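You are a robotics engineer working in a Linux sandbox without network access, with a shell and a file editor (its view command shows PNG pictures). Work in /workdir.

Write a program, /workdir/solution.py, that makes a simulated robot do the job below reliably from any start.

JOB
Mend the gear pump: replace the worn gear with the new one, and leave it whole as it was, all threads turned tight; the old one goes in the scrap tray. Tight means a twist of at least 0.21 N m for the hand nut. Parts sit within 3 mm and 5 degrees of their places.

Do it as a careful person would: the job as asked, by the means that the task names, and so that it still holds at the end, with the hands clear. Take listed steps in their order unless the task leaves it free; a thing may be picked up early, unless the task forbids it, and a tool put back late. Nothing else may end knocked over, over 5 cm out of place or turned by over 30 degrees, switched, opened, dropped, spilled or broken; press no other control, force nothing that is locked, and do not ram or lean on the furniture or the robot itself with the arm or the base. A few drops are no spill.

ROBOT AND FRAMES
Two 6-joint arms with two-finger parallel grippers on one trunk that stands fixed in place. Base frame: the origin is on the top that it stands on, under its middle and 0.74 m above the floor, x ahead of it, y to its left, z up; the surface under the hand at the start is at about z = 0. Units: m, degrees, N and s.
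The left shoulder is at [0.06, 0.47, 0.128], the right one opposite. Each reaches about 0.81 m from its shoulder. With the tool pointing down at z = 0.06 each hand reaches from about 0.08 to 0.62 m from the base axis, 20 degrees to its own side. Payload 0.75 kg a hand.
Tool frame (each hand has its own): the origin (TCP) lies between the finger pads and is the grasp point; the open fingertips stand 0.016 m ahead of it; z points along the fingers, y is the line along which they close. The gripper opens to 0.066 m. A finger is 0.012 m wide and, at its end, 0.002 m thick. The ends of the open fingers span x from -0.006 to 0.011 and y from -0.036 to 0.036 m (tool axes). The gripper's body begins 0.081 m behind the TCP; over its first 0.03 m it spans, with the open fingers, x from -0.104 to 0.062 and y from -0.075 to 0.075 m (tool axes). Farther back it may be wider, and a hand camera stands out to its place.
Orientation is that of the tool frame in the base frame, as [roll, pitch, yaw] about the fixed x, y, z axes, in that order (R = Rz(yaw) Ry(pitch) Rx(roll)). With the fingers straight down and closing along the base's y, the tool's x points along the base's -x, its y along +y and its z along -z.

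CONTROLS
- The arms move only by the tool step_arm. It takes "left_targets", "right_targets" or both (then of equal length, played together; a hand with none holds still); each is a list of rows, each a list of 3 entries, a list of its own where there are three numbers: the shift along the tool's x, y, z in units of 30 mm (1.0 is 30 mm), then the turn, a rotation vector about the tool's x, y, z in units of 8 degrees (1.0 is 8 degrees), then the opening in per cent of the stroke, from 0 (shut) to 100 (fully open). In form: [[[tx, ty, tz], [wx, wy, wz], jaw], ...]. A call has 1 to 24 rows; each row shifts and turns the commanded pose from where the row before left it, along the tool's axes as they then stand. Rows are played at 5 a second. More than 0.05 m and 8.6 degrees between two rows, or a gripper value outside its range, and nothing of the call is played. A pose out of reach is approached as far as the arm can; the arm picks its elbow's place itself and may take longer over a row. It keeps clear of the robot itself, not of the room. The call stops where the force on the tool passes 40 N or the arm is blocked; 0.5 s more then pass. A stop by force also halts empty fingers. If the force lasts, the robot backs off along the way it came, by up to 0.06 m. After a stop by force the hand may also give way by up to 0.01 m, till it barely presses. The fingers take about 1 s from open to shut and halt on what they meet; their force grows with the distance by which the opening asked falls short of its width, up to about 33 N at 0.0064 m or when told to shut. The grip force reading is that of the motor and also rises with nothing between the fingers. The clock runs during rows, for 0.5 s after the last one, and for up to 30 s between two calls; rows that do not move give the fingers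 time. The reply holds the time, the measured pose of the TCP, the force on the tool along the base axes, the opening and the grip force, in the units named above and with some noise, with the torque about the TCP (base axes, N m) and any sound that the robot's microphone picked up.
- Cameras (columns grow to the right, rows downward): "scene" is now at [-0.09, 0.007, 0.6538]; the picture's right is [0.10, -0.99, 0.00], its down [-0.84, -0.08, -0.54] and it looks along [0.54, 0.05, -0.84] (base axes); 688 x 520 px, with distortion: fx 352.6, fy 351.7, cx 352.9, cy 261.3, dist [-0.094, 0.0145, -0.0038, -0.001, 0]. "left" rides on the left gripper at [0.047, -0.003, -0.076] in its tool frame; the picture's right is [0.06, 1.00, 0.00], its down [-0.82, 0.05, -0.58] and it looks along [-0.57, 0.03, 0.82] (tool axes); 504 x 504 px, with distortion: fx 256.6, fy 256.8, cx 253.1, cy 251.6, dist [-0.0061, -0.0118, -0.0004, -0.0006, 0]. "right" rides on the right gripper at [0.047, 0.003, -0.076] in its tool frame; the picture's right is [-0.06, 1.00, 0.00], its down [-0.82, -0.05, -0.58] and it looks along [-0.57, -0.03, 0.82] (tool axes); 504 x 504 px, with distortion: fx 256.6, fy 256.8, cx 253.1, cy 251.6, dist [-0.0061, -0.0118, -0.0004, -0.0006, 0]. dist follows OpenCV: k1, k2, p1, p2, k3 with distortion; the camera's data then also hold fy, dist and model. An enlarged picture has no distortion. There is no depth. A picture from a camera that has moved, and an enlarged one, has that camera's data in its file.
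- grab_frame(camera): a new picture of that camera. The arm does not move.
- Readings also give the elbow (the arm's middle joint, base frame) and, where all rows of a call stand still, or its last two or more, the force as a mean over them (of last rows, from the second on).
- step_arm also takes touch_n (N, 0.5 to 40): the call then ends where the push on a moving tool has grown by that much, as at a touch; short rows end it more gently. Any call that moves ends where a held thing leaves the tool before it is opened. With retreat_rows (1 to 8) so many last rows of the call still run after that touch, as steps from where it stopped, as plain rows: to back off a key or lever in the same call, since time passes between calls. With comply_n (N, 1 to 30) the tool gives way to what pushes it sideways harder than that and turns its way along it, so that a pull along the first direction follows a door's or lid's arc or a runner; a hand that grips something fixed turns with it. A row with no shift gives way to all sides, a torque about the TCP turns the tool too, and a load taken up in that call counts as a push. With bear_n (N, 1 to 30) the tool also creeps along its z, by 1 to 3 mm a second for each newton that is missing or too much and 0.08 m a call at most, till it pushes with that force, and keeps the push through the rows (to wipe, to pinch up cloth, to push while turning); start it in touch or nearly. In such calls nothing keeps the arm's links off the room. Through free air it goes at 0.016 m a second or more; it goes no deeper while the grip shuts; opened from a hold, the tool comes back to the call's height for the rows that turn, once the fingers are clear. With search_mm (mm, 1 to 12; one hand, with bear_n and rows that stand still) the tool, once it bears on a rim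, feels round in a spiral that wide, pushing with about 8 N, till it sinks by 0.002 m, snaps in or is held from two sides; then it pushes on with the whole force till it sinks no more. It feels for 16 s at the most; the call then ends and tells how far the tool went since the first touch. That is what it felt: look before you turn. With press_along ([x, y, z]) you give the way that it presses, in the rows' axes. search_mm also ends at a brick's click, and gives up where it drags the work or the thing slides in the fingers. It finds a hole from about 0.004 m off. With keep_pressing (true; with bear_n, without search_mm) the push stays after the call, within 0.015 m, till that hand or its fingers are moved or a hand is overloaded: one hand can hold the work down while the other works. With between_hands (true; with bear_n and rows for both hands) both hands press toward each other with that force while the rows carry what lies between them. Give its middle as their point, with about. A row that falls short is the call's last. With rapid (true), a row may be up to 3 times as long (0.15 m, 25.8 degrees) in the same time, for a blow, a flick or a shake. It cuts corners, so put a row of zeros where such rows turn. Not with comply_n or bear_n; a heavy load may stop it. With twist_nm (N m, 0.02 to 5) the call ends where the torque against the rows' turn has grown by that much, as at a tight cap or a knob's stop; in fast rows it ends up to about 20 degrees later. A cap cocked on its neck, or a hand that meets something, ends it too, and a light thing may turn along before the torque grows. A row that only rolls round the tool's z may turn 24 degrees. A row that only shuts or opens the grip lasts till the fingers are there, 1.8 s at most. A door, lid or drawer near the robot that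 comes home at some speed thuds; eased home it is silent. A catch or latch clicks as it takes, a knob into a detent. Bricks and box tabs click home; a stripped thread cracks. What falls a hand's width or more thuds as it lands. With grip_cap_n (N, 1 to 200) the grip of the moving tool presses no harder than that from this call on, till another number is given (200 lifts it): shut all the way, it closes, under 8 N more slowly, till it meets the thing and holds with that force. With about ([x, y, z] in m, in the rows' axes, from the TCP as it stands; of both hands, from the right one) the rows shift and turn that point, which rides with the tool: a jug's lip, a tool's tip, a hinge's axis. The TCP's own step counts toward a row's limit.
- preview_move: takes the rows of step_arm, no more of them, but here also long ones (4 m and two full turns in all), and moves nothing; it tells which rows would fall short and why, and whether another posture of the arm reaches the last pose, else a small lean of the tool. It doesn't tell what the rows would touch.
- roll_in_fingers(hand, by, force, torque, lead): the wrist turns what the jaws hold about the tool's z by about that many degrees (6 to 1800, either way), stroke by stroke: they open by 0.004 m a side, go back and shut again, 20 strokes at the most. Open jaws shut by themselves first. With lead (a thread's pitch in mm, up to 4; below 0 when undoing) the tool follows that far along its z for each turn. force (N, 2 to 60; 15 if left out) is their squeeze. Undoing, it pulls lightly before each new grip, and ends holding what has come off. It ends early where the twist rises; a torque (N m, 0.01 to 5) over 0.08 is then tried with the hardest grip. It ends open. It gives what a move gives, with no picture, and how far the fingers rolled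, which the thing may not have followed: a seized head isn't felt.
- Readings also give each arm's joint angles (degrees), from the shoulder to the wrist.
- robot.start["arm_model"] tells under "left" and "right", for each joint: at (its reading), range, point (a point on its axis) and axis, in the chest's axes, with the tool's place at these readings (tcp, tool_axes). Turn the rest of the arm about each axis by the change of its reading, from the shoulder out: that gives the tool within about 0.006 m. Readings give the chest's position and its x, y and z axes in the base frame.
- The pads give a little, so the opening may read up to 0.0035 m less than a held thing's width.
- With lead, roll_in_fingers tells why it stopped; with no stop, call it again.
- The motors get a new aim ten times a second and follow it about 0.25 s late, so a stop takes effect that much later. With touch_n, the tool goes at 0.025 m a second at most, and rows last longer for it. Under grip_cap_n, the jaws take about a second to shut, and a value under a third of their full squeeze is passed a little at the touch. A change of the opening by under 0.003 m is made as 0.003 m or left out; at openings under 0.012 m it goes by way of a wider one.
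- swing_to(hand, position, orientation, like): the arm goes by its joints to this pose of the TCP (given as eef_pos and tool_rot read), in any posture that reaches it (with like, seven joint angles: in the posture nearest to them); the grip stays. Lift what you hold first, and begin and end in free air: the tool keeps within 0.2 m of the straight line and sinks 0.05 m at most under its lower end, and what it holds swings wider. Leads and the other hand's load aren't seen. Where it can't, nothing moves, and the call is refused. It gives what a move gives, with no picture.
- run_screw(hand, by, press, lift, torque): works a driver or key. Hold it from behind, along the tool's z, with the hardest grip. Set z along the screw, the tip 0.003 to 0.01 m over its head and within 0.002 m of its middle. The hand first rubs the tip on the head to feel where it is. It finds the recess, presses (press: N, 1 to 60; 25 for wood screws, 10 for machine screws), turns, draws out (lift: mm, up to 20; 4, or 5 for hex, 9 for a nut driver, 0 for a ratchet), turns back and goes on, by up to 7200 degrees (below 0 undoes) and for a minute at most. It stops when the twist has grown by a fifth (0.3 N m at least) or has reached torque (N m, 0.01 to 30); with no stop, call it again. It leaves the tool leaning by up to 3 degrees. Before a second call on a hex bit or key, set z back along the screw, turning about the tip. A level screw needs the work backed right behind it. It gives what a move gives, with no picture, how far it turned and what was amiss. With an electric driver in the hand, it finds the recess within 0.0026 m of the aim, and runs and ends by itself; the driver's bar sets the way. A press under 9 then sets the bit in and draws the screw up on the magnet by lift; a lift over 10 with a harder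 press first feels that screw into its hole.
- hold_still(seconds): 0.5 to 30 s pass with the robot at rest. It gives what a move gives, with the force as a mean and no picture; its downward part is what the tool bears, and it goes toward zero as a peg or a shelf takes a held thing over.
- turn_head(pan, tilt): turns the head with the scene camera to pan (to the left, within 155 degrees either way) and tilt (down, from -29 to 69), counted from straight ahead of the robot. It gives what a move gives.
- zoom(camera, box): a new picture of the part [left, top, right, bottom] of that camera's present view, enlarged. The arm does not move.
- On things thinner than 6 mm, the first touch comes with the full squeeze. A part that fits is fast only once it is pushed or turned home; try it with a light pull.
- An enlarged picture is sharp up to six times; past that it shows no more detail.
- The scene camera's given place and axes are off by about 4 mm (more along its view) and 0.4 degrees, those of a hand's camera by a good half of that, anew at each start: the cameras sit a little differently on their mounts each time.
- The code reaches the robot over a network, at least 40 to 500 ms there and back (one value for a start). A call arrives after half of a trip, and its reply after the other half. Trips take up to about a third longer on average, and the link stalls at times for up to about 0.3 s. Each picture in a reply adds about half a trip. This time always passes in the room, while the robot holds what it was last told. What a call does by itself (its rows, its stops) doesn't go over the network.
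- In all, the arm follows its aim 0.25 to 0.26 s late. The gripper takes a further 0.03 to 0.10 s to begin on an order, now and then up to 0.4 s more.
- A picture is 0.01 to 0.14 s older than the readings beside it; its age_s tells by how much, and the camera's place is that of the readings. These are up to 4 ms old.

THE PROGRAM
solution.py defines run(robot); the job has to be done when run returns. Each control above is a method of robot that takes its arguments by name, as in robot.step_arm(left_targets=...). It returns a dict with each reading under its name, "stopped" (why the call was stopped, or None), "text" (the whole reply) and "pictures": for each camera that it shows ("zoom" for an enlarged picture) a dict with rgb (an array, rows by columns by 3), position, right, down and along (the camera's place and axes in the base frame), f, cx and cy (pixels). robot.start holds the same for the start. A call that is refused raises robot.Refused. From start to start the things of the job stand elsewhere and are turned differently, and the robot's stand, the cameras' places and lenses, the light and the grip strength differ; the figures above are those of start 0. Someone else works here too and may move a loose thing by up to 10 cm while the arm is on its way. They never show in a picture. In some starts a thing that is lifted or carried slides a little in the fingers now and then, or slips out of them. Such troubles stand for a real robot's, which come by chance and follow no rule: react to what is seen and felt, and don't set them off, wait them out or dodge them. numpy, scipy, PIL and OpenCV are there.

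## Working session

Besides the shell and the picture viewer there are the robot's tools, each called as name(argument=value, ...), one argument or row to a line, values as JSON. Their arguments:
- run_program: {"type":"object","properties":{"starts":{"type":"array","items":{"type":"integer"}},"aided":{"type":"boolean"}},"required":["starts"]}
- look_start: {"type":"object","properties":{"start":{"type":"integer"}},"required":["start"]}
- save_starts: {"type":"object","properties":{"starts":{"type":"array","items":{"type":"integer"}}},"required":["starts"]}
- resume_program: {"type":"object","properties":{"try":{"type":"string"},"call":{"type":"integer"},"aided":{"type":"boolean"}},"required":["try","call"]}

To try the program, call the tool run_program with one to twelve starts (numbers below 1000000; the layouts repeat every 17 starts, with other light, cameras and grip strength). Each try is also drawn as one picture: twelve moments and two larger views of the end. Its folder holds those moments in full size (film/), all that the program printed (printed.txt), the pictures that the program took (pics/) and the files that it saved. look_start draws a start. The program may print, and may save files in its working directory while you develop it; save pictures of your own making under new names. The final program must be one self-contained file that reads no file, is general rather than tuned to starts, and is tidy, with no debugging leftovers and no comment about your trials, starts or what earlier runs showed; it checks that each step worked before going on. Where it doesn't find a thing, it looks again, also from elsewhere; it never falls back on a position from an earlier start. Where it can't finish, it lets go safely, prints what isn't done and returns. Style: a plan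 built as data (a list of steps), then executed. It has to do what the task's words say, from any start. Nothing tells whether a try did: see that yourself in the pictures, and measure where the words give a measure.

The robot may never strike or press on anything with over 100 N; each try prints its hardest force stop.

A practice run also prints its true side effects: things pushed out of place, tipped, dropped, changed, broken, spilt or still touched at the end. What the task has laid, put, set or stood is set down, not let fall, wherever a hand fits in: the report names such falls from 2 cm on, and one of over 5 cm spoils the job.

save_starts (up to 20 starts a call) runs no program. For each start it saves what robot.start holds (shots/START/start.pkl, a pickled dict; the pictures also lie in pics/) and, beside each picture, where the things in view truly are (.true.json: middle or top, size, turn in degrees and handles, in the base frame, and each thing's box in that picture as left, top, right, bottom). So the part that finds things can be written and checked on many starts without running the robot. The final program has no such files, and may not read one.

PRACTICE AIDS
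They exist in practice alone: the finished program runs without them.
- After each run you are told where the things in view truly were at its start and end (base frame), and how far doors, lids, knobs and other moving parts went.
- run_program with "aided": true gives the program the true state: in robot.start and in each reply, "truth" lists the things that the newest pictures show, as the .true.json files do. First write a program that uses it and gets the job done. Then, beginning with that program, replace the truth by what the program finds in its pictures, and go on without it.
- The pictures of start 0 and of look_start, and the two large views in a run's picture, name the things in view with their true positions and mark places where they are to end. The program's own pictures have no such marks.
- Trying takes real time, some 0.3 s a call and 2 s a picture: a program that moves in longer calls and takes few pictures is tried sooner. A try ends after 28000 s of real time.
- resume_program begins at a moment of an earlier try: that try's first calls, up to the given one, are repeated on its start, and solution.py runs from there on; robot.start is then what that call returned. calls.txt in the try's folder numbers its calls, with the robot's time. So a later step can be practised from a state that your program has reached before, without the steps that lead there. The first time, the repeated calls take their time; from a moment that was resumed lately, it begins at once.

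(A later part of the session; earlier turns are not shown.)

```bash
cd /workdir && cat src/70_fitter.py src/90_plan.py
```

```text
# ----------------------------------------------------------------------------
# The work. Each step goes on from whatever state it finds, so it can be tried again.
# ----------------------------------------------------------------------------

SNUG, TIGHT = 0.15, 0.4  # N m as read, which includes the wrist's own friction
FREE_PULL = 19  # N: a nut that takes more to lift is still on its thread
OVER_BOSS = 86 * MM


class Fitter:
    def __init__(self, robot):
        self.arm = Arm(robot)
        self.bench = Bench(robot, self.arm)

    # Taking hold and letting go

    def reach_round(self, thing):
        """Brings the open fingers round a thing that has just been located."""
        arm, bench = self.arm, self.bench
        first = bench.best_grasp(thing, thing.grasps())
        thing.shunned.append(first)
        above = shift(z=thing.shape[0].top + 6 * MM if thing.is_plate else 30 * MM if thing.fallen else 20 * MM)
        arm.jaw = thing.jaw_at(first)
        if thing.fallen or abs(arm.aim(first)[2]) > 30 * DEG:
            bench.travel(shift(z=30 * MM) @ above @ first)
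        arm.move(above @ first)
        if not bench.seen_again(thing):
            raise Trouble('a part is no longer where it was')
        tool = min(thing.grasps(), key=lambda tool: norm(to_twist(inv(first) @ tool)))
        arm.settle(above @ tool, (1.5, 9, 2, 3), tries=2)
        arm.move(tool, 5 * MM, touch_n=25)
        arm.settle(tool, (0.8, 1.1, 0.8, 1.5), tries=2)
        thing.shunned.clear()

    def close_on(self, thing):
        arm, bench = self.arm, self.bench
        grip = inv(arm.pose) @ (thing.pose if thing.is_plate else thing.facing(thing.pose, yaw_of(arm.pose)))
        arm.queue_rest()
        arm.queue_jaw(0)
        arm.play()
        if not bench.grips(thing):
            raise Trouble('the fingers did not close on the part')
        bench.held, bench.grip = thing, grip

    def let_go(self, jaw):
        arm, bench = self.arm, self.bench
        bench.solids()
        bench.held, arm.load = None, 0.0
        arm.queue_rest()
        arm.queue_jaw(min(jaw, STROKE))
        arm.play()

    def lift(self):
        """Lifts the held thing clear of the pump or of its floor."""
        arm, bench, thing = self.arm, self.bench, self.bench.held
        arm.load = thing.weight
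        bench.solids()
        if bench.in_pump(thing):
            rise = thing.entry + 12 * MM - bench.raised(thing)
            axis = (bench.pump @ thing.home - thing.pose)[:2, 3].clip(-MM, MM) / 2
            arm.push(shift(*axis, max(rise, 0)) @ arm.pose, 5 * MM)
        else:
            arm.push(shift(z=20 * MM) @ arm.pose, 7 * MM)

    def take(self, thing, unless):
        """Lifts the thing with a good grip, unless it already lies as it should. Tells whether it is held.

        A thing that has fallen over, or sits badly in the fingers, is first stood on the mat.
        """
        bench = self.bench
        for _ in range(4):
            if bench.held is not thing:
                bench.locate(thing)
                if unless(thing):
                    return False
                self.reach_round(thing)
                if thing.shape is NUT and bench.is_seated(thing):
                    self.unscrew(thing)
                else:
                    self.close_on(thing)
            self.lift()
            if bench.measure_grip() and not thing.fallen:
                return True
            self.lay_down(bench.free_spot())
        raise Trouble('a part cannot be given a good grip')

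    def lay_down(self, pose):
        """Sets the held thing down in this pose and rises over it."""
        arm, bench, thing = self.arm, self.bench, self.bench.held
        bench.travel(shift(z=28 * MM) @ pose @ inv(bench.grip))
        sure = bench.measure_grip()
        tool = pose @ inv(bench.grip)
        arm.move(shift(z=(12 if sure else 24) * MM) @ tool, 7 * MM)
        arm.push(shift(z=-12 * MM) @ tool, 2.5 * MM, touch_n=8)
        self.let_go(max(thing.jaw + 8 * MM, arm.opening + 12 * MM))
        arm.move(shift(z=thing.height - thing.hold[1] + 30 * MM) @ arm.pose, 15 * MM)

    def recover(self):
        """After a trouble: keeps a part that is still held, else opens the fingers and rises."""
        arm, thing = self.arm, self.bench.held
        arm.rows = []
        if not (thing and arm.holding):
            self.let_go(thing.jaw if thing else max(arm.opening + 6 * MM, arm.jaw))
            arm.push(shift(z=max(0.13 - arm.pose[2, 3], 0)) @ arm.pose, 15 * MM)

    # Nuts

    def regrip(self, nut, way):
        """Grips a nut anew, with the wrist wound back for a stroke that is clockwise if way is 1."""
        arm = self.arm
        place = *(self.bench.pump @ nut.home)[:2, 3], max(nut.pose[2, 3] + nut.hold[1], OVER_BOSS) + TIP
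        arm.queue_rest(downward(place, yaw_of(arm.pose)))
        arm.queue_jaw(nut.jaw)
        arm.queue_roll(arm.angles[5] - way * WRIST_END)
        arm.play()
        arm.settle(downward(place, yaw_of(arm.pose)), (1.5, 1.5, 1, 8), tries=2)
        arm.queue_rest()
        arm.queue_jaw(0)
        arm.queue(shift(z=-1.5 * MM * (way > 0)) @ arm.command)

    def turn_nut(self, nut, angle, pace=None, **options):
        """Turns the gripped nut clockwise and keeps count of its height."""
        arm, bench = self.arm, self.bench
        before = arm.angles[5]
        arm.queue_roll(angle, pace)
        arm.play(**options)
        if not bench.grips(nut):
            raise Trouble('the fingers did not close on the nut')
        height = bench.raised(nut) + (arm.angles[5] - before) / (2 * np.pi) * PITCH
        nut.pose = bench.pump @ nut.home @ shift(z=np.clip(height, 0, THREAD))

    def unscrew(self, nut):
        """Turns a nut between the open fingers until a light pull lifts it."""
        arm, bench = self.arm, self.bench
        for _ in range(11):
            self.regrip(nut, -1)
            self.turn_nut(nut, arm.angles[5] - WRIST_END)
            if bench.raised(nut) > THREAD - PITCH / 2:
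                tool = arm.pose
                arm.push(shift(z=4.5 * MM) @ tool, 2 * MM)
                if (arm.pose - tool)[2, 3] > 2.2 * MM and arm.pull < FREE_PULL:
                    bench.held, bench.grip = nut, inv(tool) @ nut.facing(nut.pose, yaw_of(tool))
                    return
                arm.push(tool)
        raise Trouble('the nut does not come off')

    def tighten(self, nut):
        """Runs a nut down, and turns it in small steps once it resists, until it is tight."""
        arm = self.arm
        for _ in range(11):
            self.regrip(nut, 1)
            torques = [0.0]
            while arm.angles[5] > 10 * DEG - WRIST_END and len(torques) < 60:
                self.turn_nut(nut, (1 if torques[-1] > TIGHT else 2.5) * DEG)
                torques.append(arm.torque)
                if min(torques[-2:]) > TIGHT:
                    return
                if max(torques[-2:]) < SNUG:
                    pace = 15 * DEG if self.bench.raised(nut) < 3 * PITCH else None
                    self.turn_nut(nut, arm.angles[5] + WRIST_END, pace, twist_nm=SNUG)
        raise Trouble('the nut does not get tight')

    def screw_on(self, nut):
        arm, bench = self.arm, self.bench
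        self.put_in(nut)
        self.reach_round(nut)
        self.tighten(nut)
        arm.queue_jaw(nut.jaw)
        arm.play()
        arm.move(shift(z=25 * MM) @ arm.pose, 15 * MM)
        if not bench.revisit(nut) or bench.raised(nut) > 1.5 * MM:
            raise Trouble('the nut is not down on the cover')

    # The other steps

    def find_pump(self, _):
        arm, bench = self.arm, self.bench
        bench.face_the_work()
        for view in bench.lookouts(OPEN_AIR):
            bench.pump = bench.pump_in(view)
            if bench.pump is not None:
                bench.take_stock()
                arm.jaw = STROKE
                arm.travel(bench.pump @ downward((0, 0, 0.16), np.pi / 2), 0.2)
                if bench.eye.calibrate() and bench.first_bearings():
                    return
        raise Trouble('the pump is nowhere to be seen')

    def set_aside(self, thing):
        bench = self.bench
        if self.take(thing, unless=bench.is_aside):
            self.lay_down(bench.free_spot())
            bench.locate(thing)
            if not bench.is_aside(thing):
                raise Trouble('a part is still on the pump')

    def tell_gears(self, worn):
        """Finds out in which pocket the worn gear is: it is browner than the drive gear."""
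        bench = self.bench
        drive, new = bench.things['drive gear'], bench.things['new gear']
        gears = [drive, worn]
        for yaw in (0, np.pi / 2):
            for gear, x in zip(gears, POCKETS):
                gear.home = shift(x * MM, 0, 15.3 * MM)
                gear.pose = bench.pump @ gear.home
            bench.travel(bench.pump @ downward((0, 0, 0.125), yaw))
            if bench.seen_in_pump(worn) and bench.seen_in_pump(drive):
                view = bench.eye.look(corners_of(PUMP[1:2], bench.pump))
                browner = np.diff([np.median(bench.tints_on(view, gear, gear.pose)[:, 0]) for gear in gears])[0]
                if browner < 0:
                    drive.home, drive.pose, worn.home, worn.pose = worn.home, worn.pose, drive.home, drive.pose
                new.home = worn.home
                if abs(browner) > 0.1:
                    return
        raise Trouble('the gears cannot be told apart')

    def scrap(self, gear):
        bench, tray = self.bench, self.bench.things['tray']
        if self.take(gear, unless=bench.is_in_tray):
            bench.locate(tray)
            self.lay_down(gear.resting((*tray.pose[:2, 3], TRAY_FLOOR), yaw_of(gear.pose)))
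            bench.locate(gear)
        bench.locate(tray)
        if not bench.is_in_tray(gear):
            raise Trouble('the gear is not in the tray')

    def seat_for(self, thing, yaw):
        """The thing's pose in the pump that is turned nearest to yaw; a gear's meshes with the drive gear."""
        bench = self.bench
        seat = bench.pump @ thing.home
        if thing.shape is GEAR:
            seat = seat @ turn(z=thing.period / 2 - yaw_of(inv(bench.pump) @ bench.things['drive gear'].pose))
        return thing.facing(shift(z=THREAD * (thing.shape is NUT)) @ seat, yaw)

    def lower_to(self, pose):
        """Lowers the held thing to this pose. Tells whether it got there.

        After a stop the hand gives way upward even if the thing was home, so a gentler push follows.
        """
        arm, bench, thing = self.arm, self.bench, self.bench.held
        for beyond in (2 * MM, 0):
            played = arm.push(shift(z=-beyond) @ pose @ inv(bench.grip), 4 * MM, touch_n=22)
            bench.check_grip()
            if played or tilt_of(thing.pose) > 2 * DEG:
                break
        return (thing.pose - pose)[2, 3] < 2 * MM and tilt_of(thing.pose) < 4 * DEG

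    def put_in(self, thing):
        arm, bench = self.arm, self.bench
        if not self.take(thing, unless=bench.is_seated):
            return
        home = bench.pump @ thing.home
        seat = self.seat_for(thing, bench.yaw_at_pump(thing))
        bench.travel(shift(z=STUD_TOP + 12 * MM - seat[2, 3]) @ seat @ inv(bench.grip))
        bench.check_grip()
        if thing.shape is not GEAR:
            bench.take_bearings()
        elif not bench.seen_in_pump(bench.things['drive gear']):
            raise Trouble('the drive gear is not to be seen')
        seat = self.seat_for(thing, yaw_of(seat))
        mouth = shift(z=home[2, 3] + thing.entry - seat[2, 3]) @ seat
        arm.move(shift(z=7 * MM) @ mouth @ inv(bench.grip), 12 * MM)
        for aside in np.array([(0, 0), (0, 0), (0.8, 0), (-0.8, 0), (0, 0.8), (0, -0.8)]) * MM:
            arm.move(shift(*aside, 3 * MM) @ mouth @ inv(bench.grip), 4 * MM)
            bench.take_bearings()
            bench.check_grip()
            arm.settle(shift(*aside, 2.5 * MM) @ mouth @ inv(bench.grip), (0.45, 1.3, 0.6, 0.35),
                       ahead=TIP + thing.hold[1])
            if self.lower_to(shift(*aside, -5 * MM) @ mouth) and self.lower_to(seat):
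                break
            arm.push(shift(z=7 * MM) @ mouth @ inv(bench.grip), 5 * MM)
        else:
            raise Trouble('a part does not go in')
        self.let_go(thing.jaw)
        arm.move(shift(z=thing.height - thing.hold[1] + 25 * MM) @ arm.pose, 15 * MM)
        if not (bench.seen_in_pump(thing) and bench.is_seated(thing)):
            raise Trouble('a part is not down in its place')

    def withdraw(self, _):
        """Sets down what is still held, and lifts the open hand clear."""
        arm, bench = self.arm, self.bench
        self.recover()
        if bench.held:
            self.lift()
            self.lay_down(bench.free_spot())
        arm.jaw = STROKE
        arm.travel(downward((*arm.pose[:2, 3], 0.25), yaw_of(arm.pose)), 0.25)


# ----------------------------------------------------------------------------
# The plan
# ----------------------------------------------------------------------------

PLAN = [
    ('find the pump', Fitter.find_pump, None),
    ('take off the left nut', Fitter.set_aside, 'left nut'),
    ('take off the right nut', Fitter.set_aside, 'right nut'),
    ('lift off the cover', Fitter.set_aside, 'cover'),
    ('lift off the bearing plate', Fitter.set_aside, 'bearing plate'),
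    ('lift off the wear plate', Fitter.set_aside, 'wear plate'),
    ('find the worn gear', Fitter.tell_gears, 'worn gear'),
    ('put the worn gear in the scrap tray', Fitter.scrap, 'worn gear'),
    ('put in the new gear', Fitter.put_in, 'new gear'),
    ('put back the wear plate', Fitter.put_in, 'wear plate'),
    ('put back the bearing plate', Fitter.put_in, 'bearing plate'),
    ('put back the cover', Fitter.put_in, 'cover'),
    ('screw on the left nut', Fitter.screw_on, 'left nut'),
    ('screw on the right nut', Fitter.screw_on, 'right nut'),
    ('go over the left nut again', Fitter.screw_on, 'left nut'),
    ('see that the worn gear is still in the tray', Fitter.scrap, 'worn gear'),
    ('take the hand away', Fitter.withdraw, None),
]
ATTEMPTS = 8


def carry_out(fitter, step, refusal):
    """Tries a step until it has worked. Tells whether it has."""
    words, action, name = step
    for attempt in range(ATTEMPTS):
        try:
            if attempt:
                fitter.recover()
            action(fitter, fitter.bench.things.get(name))
            return True
        except (Trouble, refusal) as trouble:
            print(f'{words}: {trouble}')
    return False


def run(robot):
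    fitter = Fitter(robot)
    for number, step in enumerate(PLAN):
        if not carry_out(fitter, step, robot.Refused):
            carry_out(fitter, PLAN[-1], robot.Refused)
            print('Not done:', '; '.join(words for words, _, _ in PLAN[number:-1] or [step]))
            return
    print('The pump is mended.')
```

```bash
cd /workdir && cat src/30_view.py src/40_arm.py
```

```text
# ----------------------------------------------------------------------------
# Pictures, and fitting shapes to their edges
# ----------------------------------------------------------------------------

class View:
    """A picture with its lens. pose is the camera's place in the base frame."""

    def __init__(self, picture, mat=np.zeros(3)):
        self.mat = mat
        self.rgb = cv2.GaussianBlur(np.asarray(picture['rgb'], np.float32), (0, 0), 0.7)
        self.focal = np.array([picture['f'], picture.get('fy', picture['f'])])
        self.centre = np.array([picture['cx'], picture['cy']])
        self.dist = np.asarray(picture.get('dist', np.zeros(5)), float)
        self.size = np.array(self.rgb.shape[1::-1])
        axes = np.column_stack([picture['right'], picture['down'], picture['along']])
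        self.pose = make_pose(picture['position'], Rotation.from_matrix(axes).as_matrix())
        self.blocked = np.zeros(self.rgb.shape[:2], np.uint8)

    def project(self, points):
        """Pixels of points given in the camera's frame."""
        depth = np.maximum(points[..., 2], 1e-3)
        x, y = np.clip(points[..., 0] / depth, -1.4, 1.4), np.clip(points[..., 1] / depth, -1.4, 1.4)
        k1, k2, p1, p2, k3 = self.dist
        r2 = x * x + y * y
        gain = 1 + r2 * (k1 + r2 * (k2 + r2 * k3))
        bent = np.stack([x * gain + 2 * p1 * x * y + p2 * (r2 + 2 * x * x),
                         y * gain + 2 * p2 * x * y + p1 * (r2 + 2 * y * y)], -1)
        return bent * self.focal + self.centre

    def pixels_of(self, points):
        """Pixels of points given in the base frame."""
        return self.project(apply(inv(self.pose), points))

    def shows(self, pixels, border=4):
        inside = ((pixels >= border) & (pixels <= self.size - 1 - border)).all(-1)
        index = np.clip(np.rint(pixels), 0, self.size - 1).astype(int)
        return inside & (self.blocked[index[..., 1], index[..., 0]] == 0)

    def colours(self, pixels):
        return cv2.remap(self.rgb, pixels.astype(np.float32), None, cv2.INTER_LINEAR,
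                         borderMode=cv2.BORDER_REPLICATE)

    def tints(self, pixels):
        """Warmth, greenness and brightness beyond the mat's for a table of pixels; NaN where unseen."""
        red, green, blue = np.moveaxis(np.log(self.colours(pixels) + 4), -1, 0)
        tints = np.stack([red - blue, green - (red + blue) / 2, (red + green + blue) / 3], -1)
        return np.where(self.shows(pixels)[..., None], tints - self.mat, np.nan)

    def slid(self, point, pixels):
        """The level shift that moves a point of the camera's frame by so many pixels."""
        ray, up = point + np.r_[pixels / self.focal * point[2], 0], self.pose[2, :3]
        return shift(*ray * (point @ up) / (ray @ up) - point)

    def steps_across(self, pixels, normals, reach):
        """Offsets and strengths of the colour steps along each normal."""
        offsets = np.arange(-reach - 1, reach + 1.01, 0.5)
        strips = self.colours(pixels[:, None] + offsets[:, None] * normals[:, None])
        slope = ndimage.gaussian_filter1d(norm(strips[:, 2:] - strips[:, :-2]), 0.8, axis=1)
        left, middle, right = slope[:, :-2], slope[:, 1:-1], slope[:, 2:]
        beside = ndimage.maximum_filter1d(middle, 13, axis=1)
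        peak = (middle > left) & (middle >= right) & (middle > 3.5) & (middle > 0.25 * beside)
        refined = 0.25 * (left - right) / np.minimum(left - 2 * middle + right, -1e-6)
        return offsets[2:-2] + np.where(peak, refined, 0), np.where(peak, middle, 0)


@dataclass
class Fit:
    pose: np.ndarray         # of the shape, in the camera's frame
    support: float           # share of its visible edges that were found
    count: int               # number of edge points found
    information: np.ndarray  # inverse covariance of a twist in the shape's frame

    @property
    def evidence(self):
        """By how many the edge points that were found outnumber those that were not."""
        return self.count * (2 - 1 / max(self.support, 0.01))


def edges_in(view, shape, pose, others):
    """The edge points of a shape that a picture shows apart from each other, their pixels and their normals."""
    points, tangents = visible_edges(shape, pose, others)
    pixels = view.project(apply(pose, points))
    ahead = view.project(apply(pose, points + tangents * 0.1 * MM)) - pixels
    normals = ahead[:, ::-1] * [-1, 1] / np.maximum(norm(ahead), 1e-9)[:, None]
    cell = view.focal[0] / norm(pose[:3, 3]) * 0.8 * MM
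    kept = np.unique(np.rint(pixels / cell), axis=0, return_index=True)[1]
    return points[kept], pixels[kept], normals[kept]


def fit_edges(view, shape, guess, doubt, others=(), reaches=(8, 5, 3, 2, 1.5), start=None, glare=0.001):
    """Moves a shape from its guessed pose in the camera's frame onto the picture's edges.

    doubt is the guess's covariance; glare is by how many pixels all edges may seem to swell.
    reaches are in pixels, or in steps of 0.3 mm where the picture is finer than the shapes are true.
    """
    pose, swell = guess if start is None else start, 0.0
    prior = linalg.block_diag(np.linalg.inv(doubt), glare ** -2)
    nudges = [from_twist(row) for row in np.eye(6) * 1e-5]
    per_mm = view.focal[0] / norm(pose[:3, 3]) * MM
    for reach in np.multiply(reaches, max(1, 0.3 * per_mm)):
        edges = edges_in(view, shape, pose, carried(others, pose @ inv(guess)))
        points, pixels, normals = (column[view.shows(edges[1])] for column in edges)
        if len(points) < 12:
            return Fit(guess, 0.0, 0, np.zeros((6, 6)))
        offsets, strength = view.steps_across(pixels, normals, int(reach) + 3)
        merit = strength / (strength + 12)

        def travel(to):
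            return ((view.project(apply(to, points)) - pixels) * normals).sum(1)

        slopes = np.column_stack([travel(pose @ nudge) * 1e5 for nudge in nudges] + [np.ones(len(points))])
        each = np.arange(len(points))
        for width in (reach * 0.8, reach * 0.6, reach * 0.45):
            misses = offsets - travel(pose)[:, None] - swell
            liking = merit * np.exp(-0.5 * (misses / width) ** 2)
            best = liking.argmax(1)
            miss, weight = misses[each, best], liking[each, best] / width ** 2
            information = slopes.T @ (slopes * weight[:, None])
            pull = slopes.T @ (weight * miss) - prior @ np.r_[to_twist(inv(guess) @ pose), swell]
            step = np.linalg.solve(information + prior, pull)
            pose, swell = pose @ from_twist(step[:6]), swell + step[6]
    found = (np.abs(miss) < max(0.9, 0.45 * per_mm)) & (weight > 0)
    return Fit(pose, found.mean(), int(found.sum()), information[:6, :6])


def best_alignment(view, shape, guesses, reach, others=()):
    """The guess that meets the most edges when slid at its height by up to reach pixels, and where to."""
    soft = cv2.GaussianBlur(view.rgb, (0, 0), 1.0)
    across, down = cv2.Sobel(soft, -1, 1, 0) / 8, cv2.Sobel(soft, -1, 0, 1) / 8
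    maps = []
    for angle in np.arange(8) * np.pi / 8:
        c, s = np.float32(np.cos(angle)), np.float32(np.sin(angle))
        step = np.maximum(norm(across * c + down * s) - 1.5 * norm(down * c - across * s), 0)
        step = np.where(view.blocked, 0, step / (step + 8))
        maps.append(np.pad(cv2.GaussianBlur(cv2.dilate(step, np.ones((3, 3))), (0, 0), 1.0), reach))
    ranked = []
    for guess in guesses:
        points, pixels, normals = edges_in(view, shape, guess, others)
        inside = ((pixels >= 0) & (pixels <= view.size - 1)).all(1)
        ways = np.rint(np.arctan2(normals[:, 1], normals[:, 0]) * 8 / np.pi).astype(int) % 8
        score = np.zeros((2 * reach + 1, 2 * reach + 1), np.float32)
        for (u, v), way in zip(np.rint(pixels[inside]).astype(int), ways[inside]):
            score += maps[way][v:v + 2 * reach + 1, u:u + 2 * reach + 1]
        slide = np.array(cv2.minMaxLoc(score)[3]) - reach
        middle = apply(guess, points).mean(0) if len(points) else guess[:3, 3]
        ranked.append((score.max() / (inside.sum() + 10), guess, view.slid(middle, slide) @ guess))
    return max(ranked, key=lambda entry: entry[0])[1:]


def find_shape(view, shape, guesses, slack, doubt, others=(), **options):
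    """Fits a shape that is within slack, sideways, of one of these poses of the base frame."""
    guesses = [inv(view.pose) @ guess for guess in guesses]
    reach = int(np.clip(slack * view.focal[0] / guesses[0][2, 3], 4, 110))
    guess, start = best_alignment(view, shape, guesses, reach, others)
    if reach > 20:
        up = start[:3, :3].T @ view.pose[2, :3]
        turns = [start @ turn(*up * k * DEG) for k in (0, -2, 2)]
        start = best_alignment(view, shape, turns, 12, carried(others, start @ inv(guess)))[1]
    return fit_edges(view, shape, guess, doubt, others, start=start, **options)


# ----------------------------------------------------------------------------
# Colours, each told by how it differs from the mat in the same camera
# ----------------------------------------------------------------------------

@dataclass
class Colour:
    warmth: float
    green: float
    darkest: float
    brightest: float
    play: float

    def likeness(self, tints):
        warmth, green, brightness = np.moveaxis(tints, -1, 0)
        shade = brightness - np.clip(brightness, self.darkest, self.brightest)
        off = ((warmth - self.warmth) ** 2 + 3 * (green - self.green) ** 2) / self.play ** 2 + (shade / 0.15) ** 2
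        return np.nan_to_num(np.exp(-0.5 * off))


MAT = Colour(0, 0, -0.5, 0.5, 0.1)
BLACK = Colour(0.28, -0.02, -2.0, -0.35, 0.11)
STEEL = Colour(0.33, -0.01, -0.1, 1.2, 0.11)
WHITE = Colour(0.31, 0, 0.15, 1.2, 0.11)
BRONZE = Colour(0.93, 0.09, -0.2, 0.7, 0.2)
BRASS = Colour(0.56, 0.04, -0.3, 0.8, 0.11)
BROWN = Colour(0.65, -0.02, -1.4, -0.4, 0.14)
PAPER = Colour(0.33, 0, 0.45, 2, 0.15)
RED = Colour(1.12, -0.41, -0.6, 0.3, 0.3)

CELL = 3 * MM
AREA = np.stack(np.meshgrid(np.arange(-0.09, 0.6, CELL), np.arange(-0.12, 0.63, CELL), indexing='ij'), -1)


def tints_over(view, height):
    """The colours of the left arm's area, as if all that is seen lay at this height."""
    return view.tints(view.pixels_of(np.dstack([AREA, np.full(AREA.shape[:2], height)])))


def filled(size, corners):
    """A table that is true between these corners, given by column and row."""
    hull = cv2.convexHull(np.ascontiguousarray(np.rint(corners * 16), np.int32))
    return cv2.fillConvexPoly(np.zeros(size, np.uint8), hull, 1, shift=4) > 0


def covered(points):
    """The cells of the area that lie between these points."""
    return filled(AREA.shape[:2], ((points[:, :2] - AREA[0, 0]) / CELL)[:, ::-1])


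def depth_in(cells):
    """How far each cell of the area lies inside these."""
    return ndimage.distance_transform_edt(np.pad(cells, 1))[1:-1, 1:-1] * CELL


def value_at(table, points):
    """Looks points up in a table over the area."""
    cells = (points[..., :2] - AREA[0, 0]) / CELL
    return ndimage.map_coordinates(table, np.moveaxis(cells, -1, 0), order=0, mode='nearest')


def mat_tint(view):
    """The colour of the mat, which is the largest and bluest thing in view."""
    tints = tints_over(view, 0).reshape(-1, 3)
    tints = tints[np.isfinite(tints[:, 0])]
    return np.median(tints[np.abs(tints[:, 0] - np.percentile(tints[:, 0], 20)) < 0.1], axis=0)


def patches(view, colour, size, height):
    """The places and strengths of patches with this colour and size, the clearest first."""
    likeness = colour.likeness(tints_over(view, height))
    middle, around = (ndimage.gaussian_filter(likeness, size / CELL * part) for part in (0.3, 0.7))
    score = middle - around
    peaks = (score == ndimage.maximum_filter(score, int(size / CELL))) & (score > 0.06)
    order = np.argsort(-score[peaks])
    return list(zip(AREA[peaks][order], score[peaks][order]))


def best_outlines(view, shape, colour, guesses, slack):
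    """Guesses that each lean another way, slid by up to slack so that their outline covers the colour; the best first.

    The shape's first solid has that colour; the others may be of steel.
    """
    reach = 12
    step = max(2, slack * view.focal[0] / norm((guesses[0] - view.pose)[:3, 3]) / reach)
    tints = view.tints(np.dstack(np.meshgrid(*(np.arange(0, size, step) for size in view.size))))
    own = colour.likeness(tints)
    gains = [np.pad((np.minimum(likeness, 0.4) - 0.2) * np.isfinite(tints[..., 0]), reach).astype(np.float32)
             for likeness in (own, np.maximum(own, STEEL.likeness(tints)))]
    ranked = []
    for guess in guesses:
        body, *more = (filled(own.shape, view.pixels_of(corners_of([solid], guess)) / step) for solid in shape)
        masks = body, np.any([body] + more, 0) & ~body
        score = sum(cv2.matchTemplate(gain, mask.astype(np.float32), cv2.TM_CCORR) for gain, mask in zip(gains, masks))
        slide = (np.array(cv2.minMaxLoc(score)[3]) - reach) * step
        seen = inv(view.pose) @ guess
        ranked.append((score.max(), view.pose @ view.slid(seen[:3, 3], slide) @ seen))
    best = []
    for _, pose in sorted(ranked, key=lambda entry: -entry[0]):
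        if all(tilt_of(inv(pose) @ other) > 12 * DEG for other in best):
            best.append(pose)
            yield pose


# ----------------------------------------------------------------------------
# The arm: its readings are corrected by what its camera sees, and its commands
# lead each joint by that joint's friction.
# ----------------------------------------------------------------------------

JOINTS = [0, 1, 3, 4, 5, 6]
JOINT_STIFFNESS = 200  # N m per radian
WRIST_END = 165 * DEG


class Trouble(Exception):
    """A step did not come out as it should."""


class Arm:
    def __init__(self, robot):
        self.robot = robot
        model = robot.start['arm_model']['left']
        chest = make_pose(robot.start['chest position'], np.transpose(robot.start['chest axes']))
        self.pivots = apply(chest, model['point'])[JOINTS]
        axes = np.array(model['axis'])[JOINTS] @ chest[:3, :3].T
        self.axes = axes / norm(axes)[:, None]
        self.model_angles = np.array(model['at'])[JOINTS] * DEG
        self.ranges = np.array(model['range'])[JOINTS] * DEG
        tool_axes = Rotation.from_matrix(np.transpose(model['tool_axes'])).as_matrix()
        self.model_pose = chest @ make_pose(model['tcp'], tool_axes)
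        self.sightings = []
        self.usual_leads = np.array([[-0.25, -1.6, -0.65, -0.25, -0.35, -0.3],
                                     [0.25, 0.05, 0.05, 0.3, 0.3, 0.3]]) * DEG
        self.leads = self.usual_leads.copy()
        self.load = 0.0
        self.rows = []
        self.note(robot.start)
        self.jaw = min(self.opening, STROKE)
        self.anchor()

    def note(self, reply):
        self.reply = reply
        axes = Rotation.from_euler('xyz', reply['left_tool_rot'], degrees=True).as_matrix()
        self.reading = make_pose(reply['left_eef_pos'], axes)
        self.angles = np.array(reply['left_joint angles'])[JOINTS] * DEG
        self.opening = reply['left_opening']
        self.holding = self.opening > 3 * MM and reply['left_grasp_force'] > 8
        self.pull = -reply['left_contact_force'][2]
        self.torque = reply['left_moment'][2]

    def chain(self, angles):
        """The tool's pose at these joint angles, and the twist that each joint gives it."""
        moved, lines = np.eye(4), []
        for pivot, axis, angle in zip(self.pivots, self.axes, angles - self.model_angles):
            lines.append((apply(moved, pivot), moved[:3, :3] @ axis))
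            moved = moved @ shift(*pivot) @ turn(*axis * angle) @ shift(*-pivot)
        pose = moved @ self.model_pose
        pivots, axes = map(np.array, zip(*lines))
        pivots, axes = apply(inv(pose), pivots), axes @ pose[:3, :3]
        return pose, np.hstack([np.cross(pivots, axes), axes]).T

    def angles_for(self, reading):
        """The joint angles, near the present ones, at which the tool would read like this."""
        angles = self.angles
        goal = self.chain(angles)[0] @ inv(self.reading) @ reading
        for _ in range(25):
            pose, jacobian = self.chain(angles)
            step = np.linalg.lstsq(jacobian, to_twist(inv(pose) @ goal), rcond=1e-4)[0]
            angles = angles + step / max(1, np.abs(step).max() / 0.35)
            if np.abs(step).max() < 1e-5:
                break
        return wrap(angles)

    def error_at(self, angles):
        """The twist from the read to the true tool pose in this posture, with its covariance."""
        jacobian = self.chain(angles)[1]
        information, pull = np.eye(6) / (3 * DEG) ** 2, np.zeros(6)
        apart = [norm((angles - posture) * [0.6, 1, 1, 1, 1, 0.3]) + 0.05 * abs(load - self.load)
                 for posture, load, _, _ in self.sightings]
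        for rank, index in enumerate(np.argsort(apart)[:8]):
            offsets, certainty = self.sightings[index][2:]
            drift = (0.03 * DEG + 0.01 * apart[index]) ** 2 * (1 + rank)
            weight = np.linalg.solve(np.eye(6) + certainty * drift, certainty)
            information, pull = information + weight, pull + weight @ offsets
        covariance = np.linalg.inv(information)
        return jacobian @ covariance @ pull, jacobian @ covariance @ jacobian.T

    def learn(self, reading, true_pose, information):
        """Keeps a sighting of the tool's true pose as offsets of the joints."""
        angles = self.angles_for(reading)
        jacobian = self.chain(angles)[1]
        offsets = np.linalg.solve(jacobian, to_twist(inv(reading) @ true_pose))
        self.sightings.append((angles, self.load, offsets, jacobian.T @ information @ jacobian))

    @property
    def pose(self):
        """Where the tool truly is."""
        return self.reading @ from_twist(self.error_at(self.angles)[0])

    def reading_for(self, pose):
        reading = pose
        for _ in range(2):
            reading = pose @ inv(from_twist(self.error_at(self.angles_for(reading))[0]))
        return reading

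    def bearing(self, place):
        """The direction from the shoulder to a place."""
        return np.arctan2(*(place - self.pivots[0, :2])[::-1])

    def reaches(self, pose):
        angles = self.angles_for(pose)
        margin = np.minimum(angles - self.ranges[:, 0], self.ranges[:, 1] - angles).min()
        easy_wrist = abs(angles[3]) < 70 * DEG and angles[4] > 25 * DEG
        return (margin > 6 * DEG and easy_wrist and norm(pose[:2, 3] - self.pivots[0, :2]) > 0.12
                and norm(self.chain(angles)[0][:3, 3] - pose[:3, 3]) < 5 * MM)

    def led(self, reading, angles, urge=0):
        """The command for this reading, as each joint is urged on (1), back (-1) or not at all."""
        pose, jacobian = self.chain(angles)
        rest = self.leads.mean(0)
        lead = rest + np.abs(urge) * (np.where(urge > 0, self.leads[1], self.leads[0]) - rest)
        lead[:3] += pose[2, :3] @ jacobian[:3, :3] * self.load / JOINT_STIFFNESS
        return reading @ from_twist(jacobian @ lead)

    def anchor(self):
        """Gives the arm a command that is exactly known, which a stop leaves it without."""
        self.command, rest = self.reading, self.led(self.reading, self.angles)
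        self.note(self.robot.swing_to(
            hand='left', position=rest[:3, 3].tolist(), like=self.reply['left_joint angles'],
            orientation=Rotation.from_matrix(rest[:3, :3]).as_euler('xyz', degrees=True).tolist()))
        self.command = rest

    def queue(self, pose, pace=25 * MM, roll=0.0, turn_pace=8 * DEG):
        """Adds rows that go straight to this command, rolling by about that angle."""
        start = self.command
        way, change = pose[:3, 3] - start[:3, 3], inv(start) @ pose
        roll += wrap(np.arctan2(change[1, 0] - change[0, 1], change[0, 0] + change[1, 1]) - roll)
        lean = to_twist(change @ turn(z=-roll))[3:]
        count = np.ceil(max(norm(way) / pace, np.hypot(norm(lean), roll) / turn_pace, 1))
        for part in np.arange(1, count + 1) / count:
            pose = shift(*way * part) @ start @ turn(*lean * part) @ turn(z=roll * part)
            step = to_twist(inv(self.command) @ pose).round(9)
            self.rows.append([(step[:3] / 0.03).tolist(), (step[3:] / (8 * DEG)).tolist(),
                              float(np.clip(100 * self.jaw / STROKE, 0, 100))])
            self.command = pose

    def queue_rest(self, pose=None):
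        """Adds a row after which the arm pushes no way where it is, or once it is in this pose."""
        self.queue(self.led(self.reading, self.angles) if pose is None else self.led(*self.aim(pose)[:2]))

    def queue_jaw(self, width):
        self.jaw = width
        self.queue(self.command)
        self.queue(self.command)

    def queue_roll(self, angle, pace=None):
        self.queue(self.command @ turn(z=angle), roll=angle, turn_pace=pace or 23.8 * DEG)

    def play(self, **options):
        """Plays the queued rows. Tells whether all were played; only an asked-for stop may end them."""
        rows, self.rows = self.rows, []
        for first in range(0, len(rows), 24):
            self.note(self.robot.step_arm(left_targets=rows[first:first + 24], **options))
            stop = 'a pose is out of reach' if 'out of reach' in self.reply['text'] else self.reply['stopped']
            if stop:
                self.anchor()
                if 'asked' not in stop:
                    raise Trouble(stop)
                return False
        return True

    def aim(self, pose):
        """The reading and joint angles for a true pose, and the roll that leads there."""
        goal = self.reading_for(pose)
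        angles = self.angles_for(goal)
        if (angles < self.ranges[:, 0]).any() or (angles > self.ranges[:, 1]).any():
            raise Trouble('a pose is out of reach')
        return goal, angles, (angles - self.angles) @ [1, 0, 0, 0, 0, -1]

    def left_over(self, goal):
        twist = to_twist(inv(self.reading) @ goal)
        if norm(twist[:3]) > 20 * MM or norm(twist[3:]) > 6 * DEG:
            raise Trouble('the arm fell short of a pose')
        return twist

    def push(self, pose, pace=25 * MM, **options):
        """One straight move to a true pose; it may end in touch with something."""
        goal, angles, roll = self.aim(pose)
        urge = np.clip((angles - self.angles) / (0.15 * DEG), -1, 1)
        if norm(goal[:3, 3] - self.reading[:3, 3]) > pace:
            self.queue(self.led(self.reading, self.angles, urge))
        self.queue(self.led(goal, angles, urge), pace, roll)
        return self.play(**options)

    def move(self, pose, pace=25 * MM, **options):
        """One straight move through free air. What is left over refines the leads."""
        goal, angles, _ = self.aim(pose)
        urge = np.clip((angles - self.angles) / (0.15 * DEG), -1, 1)
        if not self.push(pose, pace, **options):
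            raise Trouble('the hand met something')
        left_over = np.linalg.solve(self.chain(self.angles)[1], self.left_over(goal))
        self.leads += 0.4 * np.clip(left_over, -0.3 * DEG, 0.3 * DEG) * np.array([1 - urge, 1 + urge]) / 2
        self.leads = np.clip(self.leads, self.usual_leads - 0.8 * DEG, self.usual_leads + 0.8 * DEG)

    def travel(self, pose, height):
        """Up to this height, across and down to within a few mm of a true pose."""
        goal, angles, roll = self.aim(pose)
        rise, drop = (max(height - end[2, 3], 0) for end in (self.pose, pose))
        self.queue(shift(z=rise) @ self.led(self.reading, self.angles))
        self.queue(self.command)
        spin = self.angles[5] - angles[5]
        if abs(spin) > 40 * DEG:
            self.queue_roll(spin)
            roll -= spin
        end = self.led(goal, angles)
        self.queue(shift(z=drop) @ end, 30 * MM, roll)
        self.queue(self.command)
        self.queue(end)
        self.play()
        self.left_over(goal)

    def miss(self, pose, ahead):
        """How far a point ahead of the TCP is from where this pose has it: sideways, up, tilted, turned."""
        off = to_twist(inv(pose @ shift(z=ahead)) @ self.pose @ shift(z=ahead))
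        return np.array([norm(off[:2]), abs(off[2]), norm(off[3:5]), abs(off[5])])

    def settle(self, pose, within, tries=5, ahead=TIP):
        """Corrects until the tool is within so many mm and degrees of the pose."""
        for _ in range(tries):
            if (self.miss(pose, ahead) < np.multiply(within, [MM, MM, DEG, DEG])).all():
                return
            self.move(pose, 12 * MM)
```

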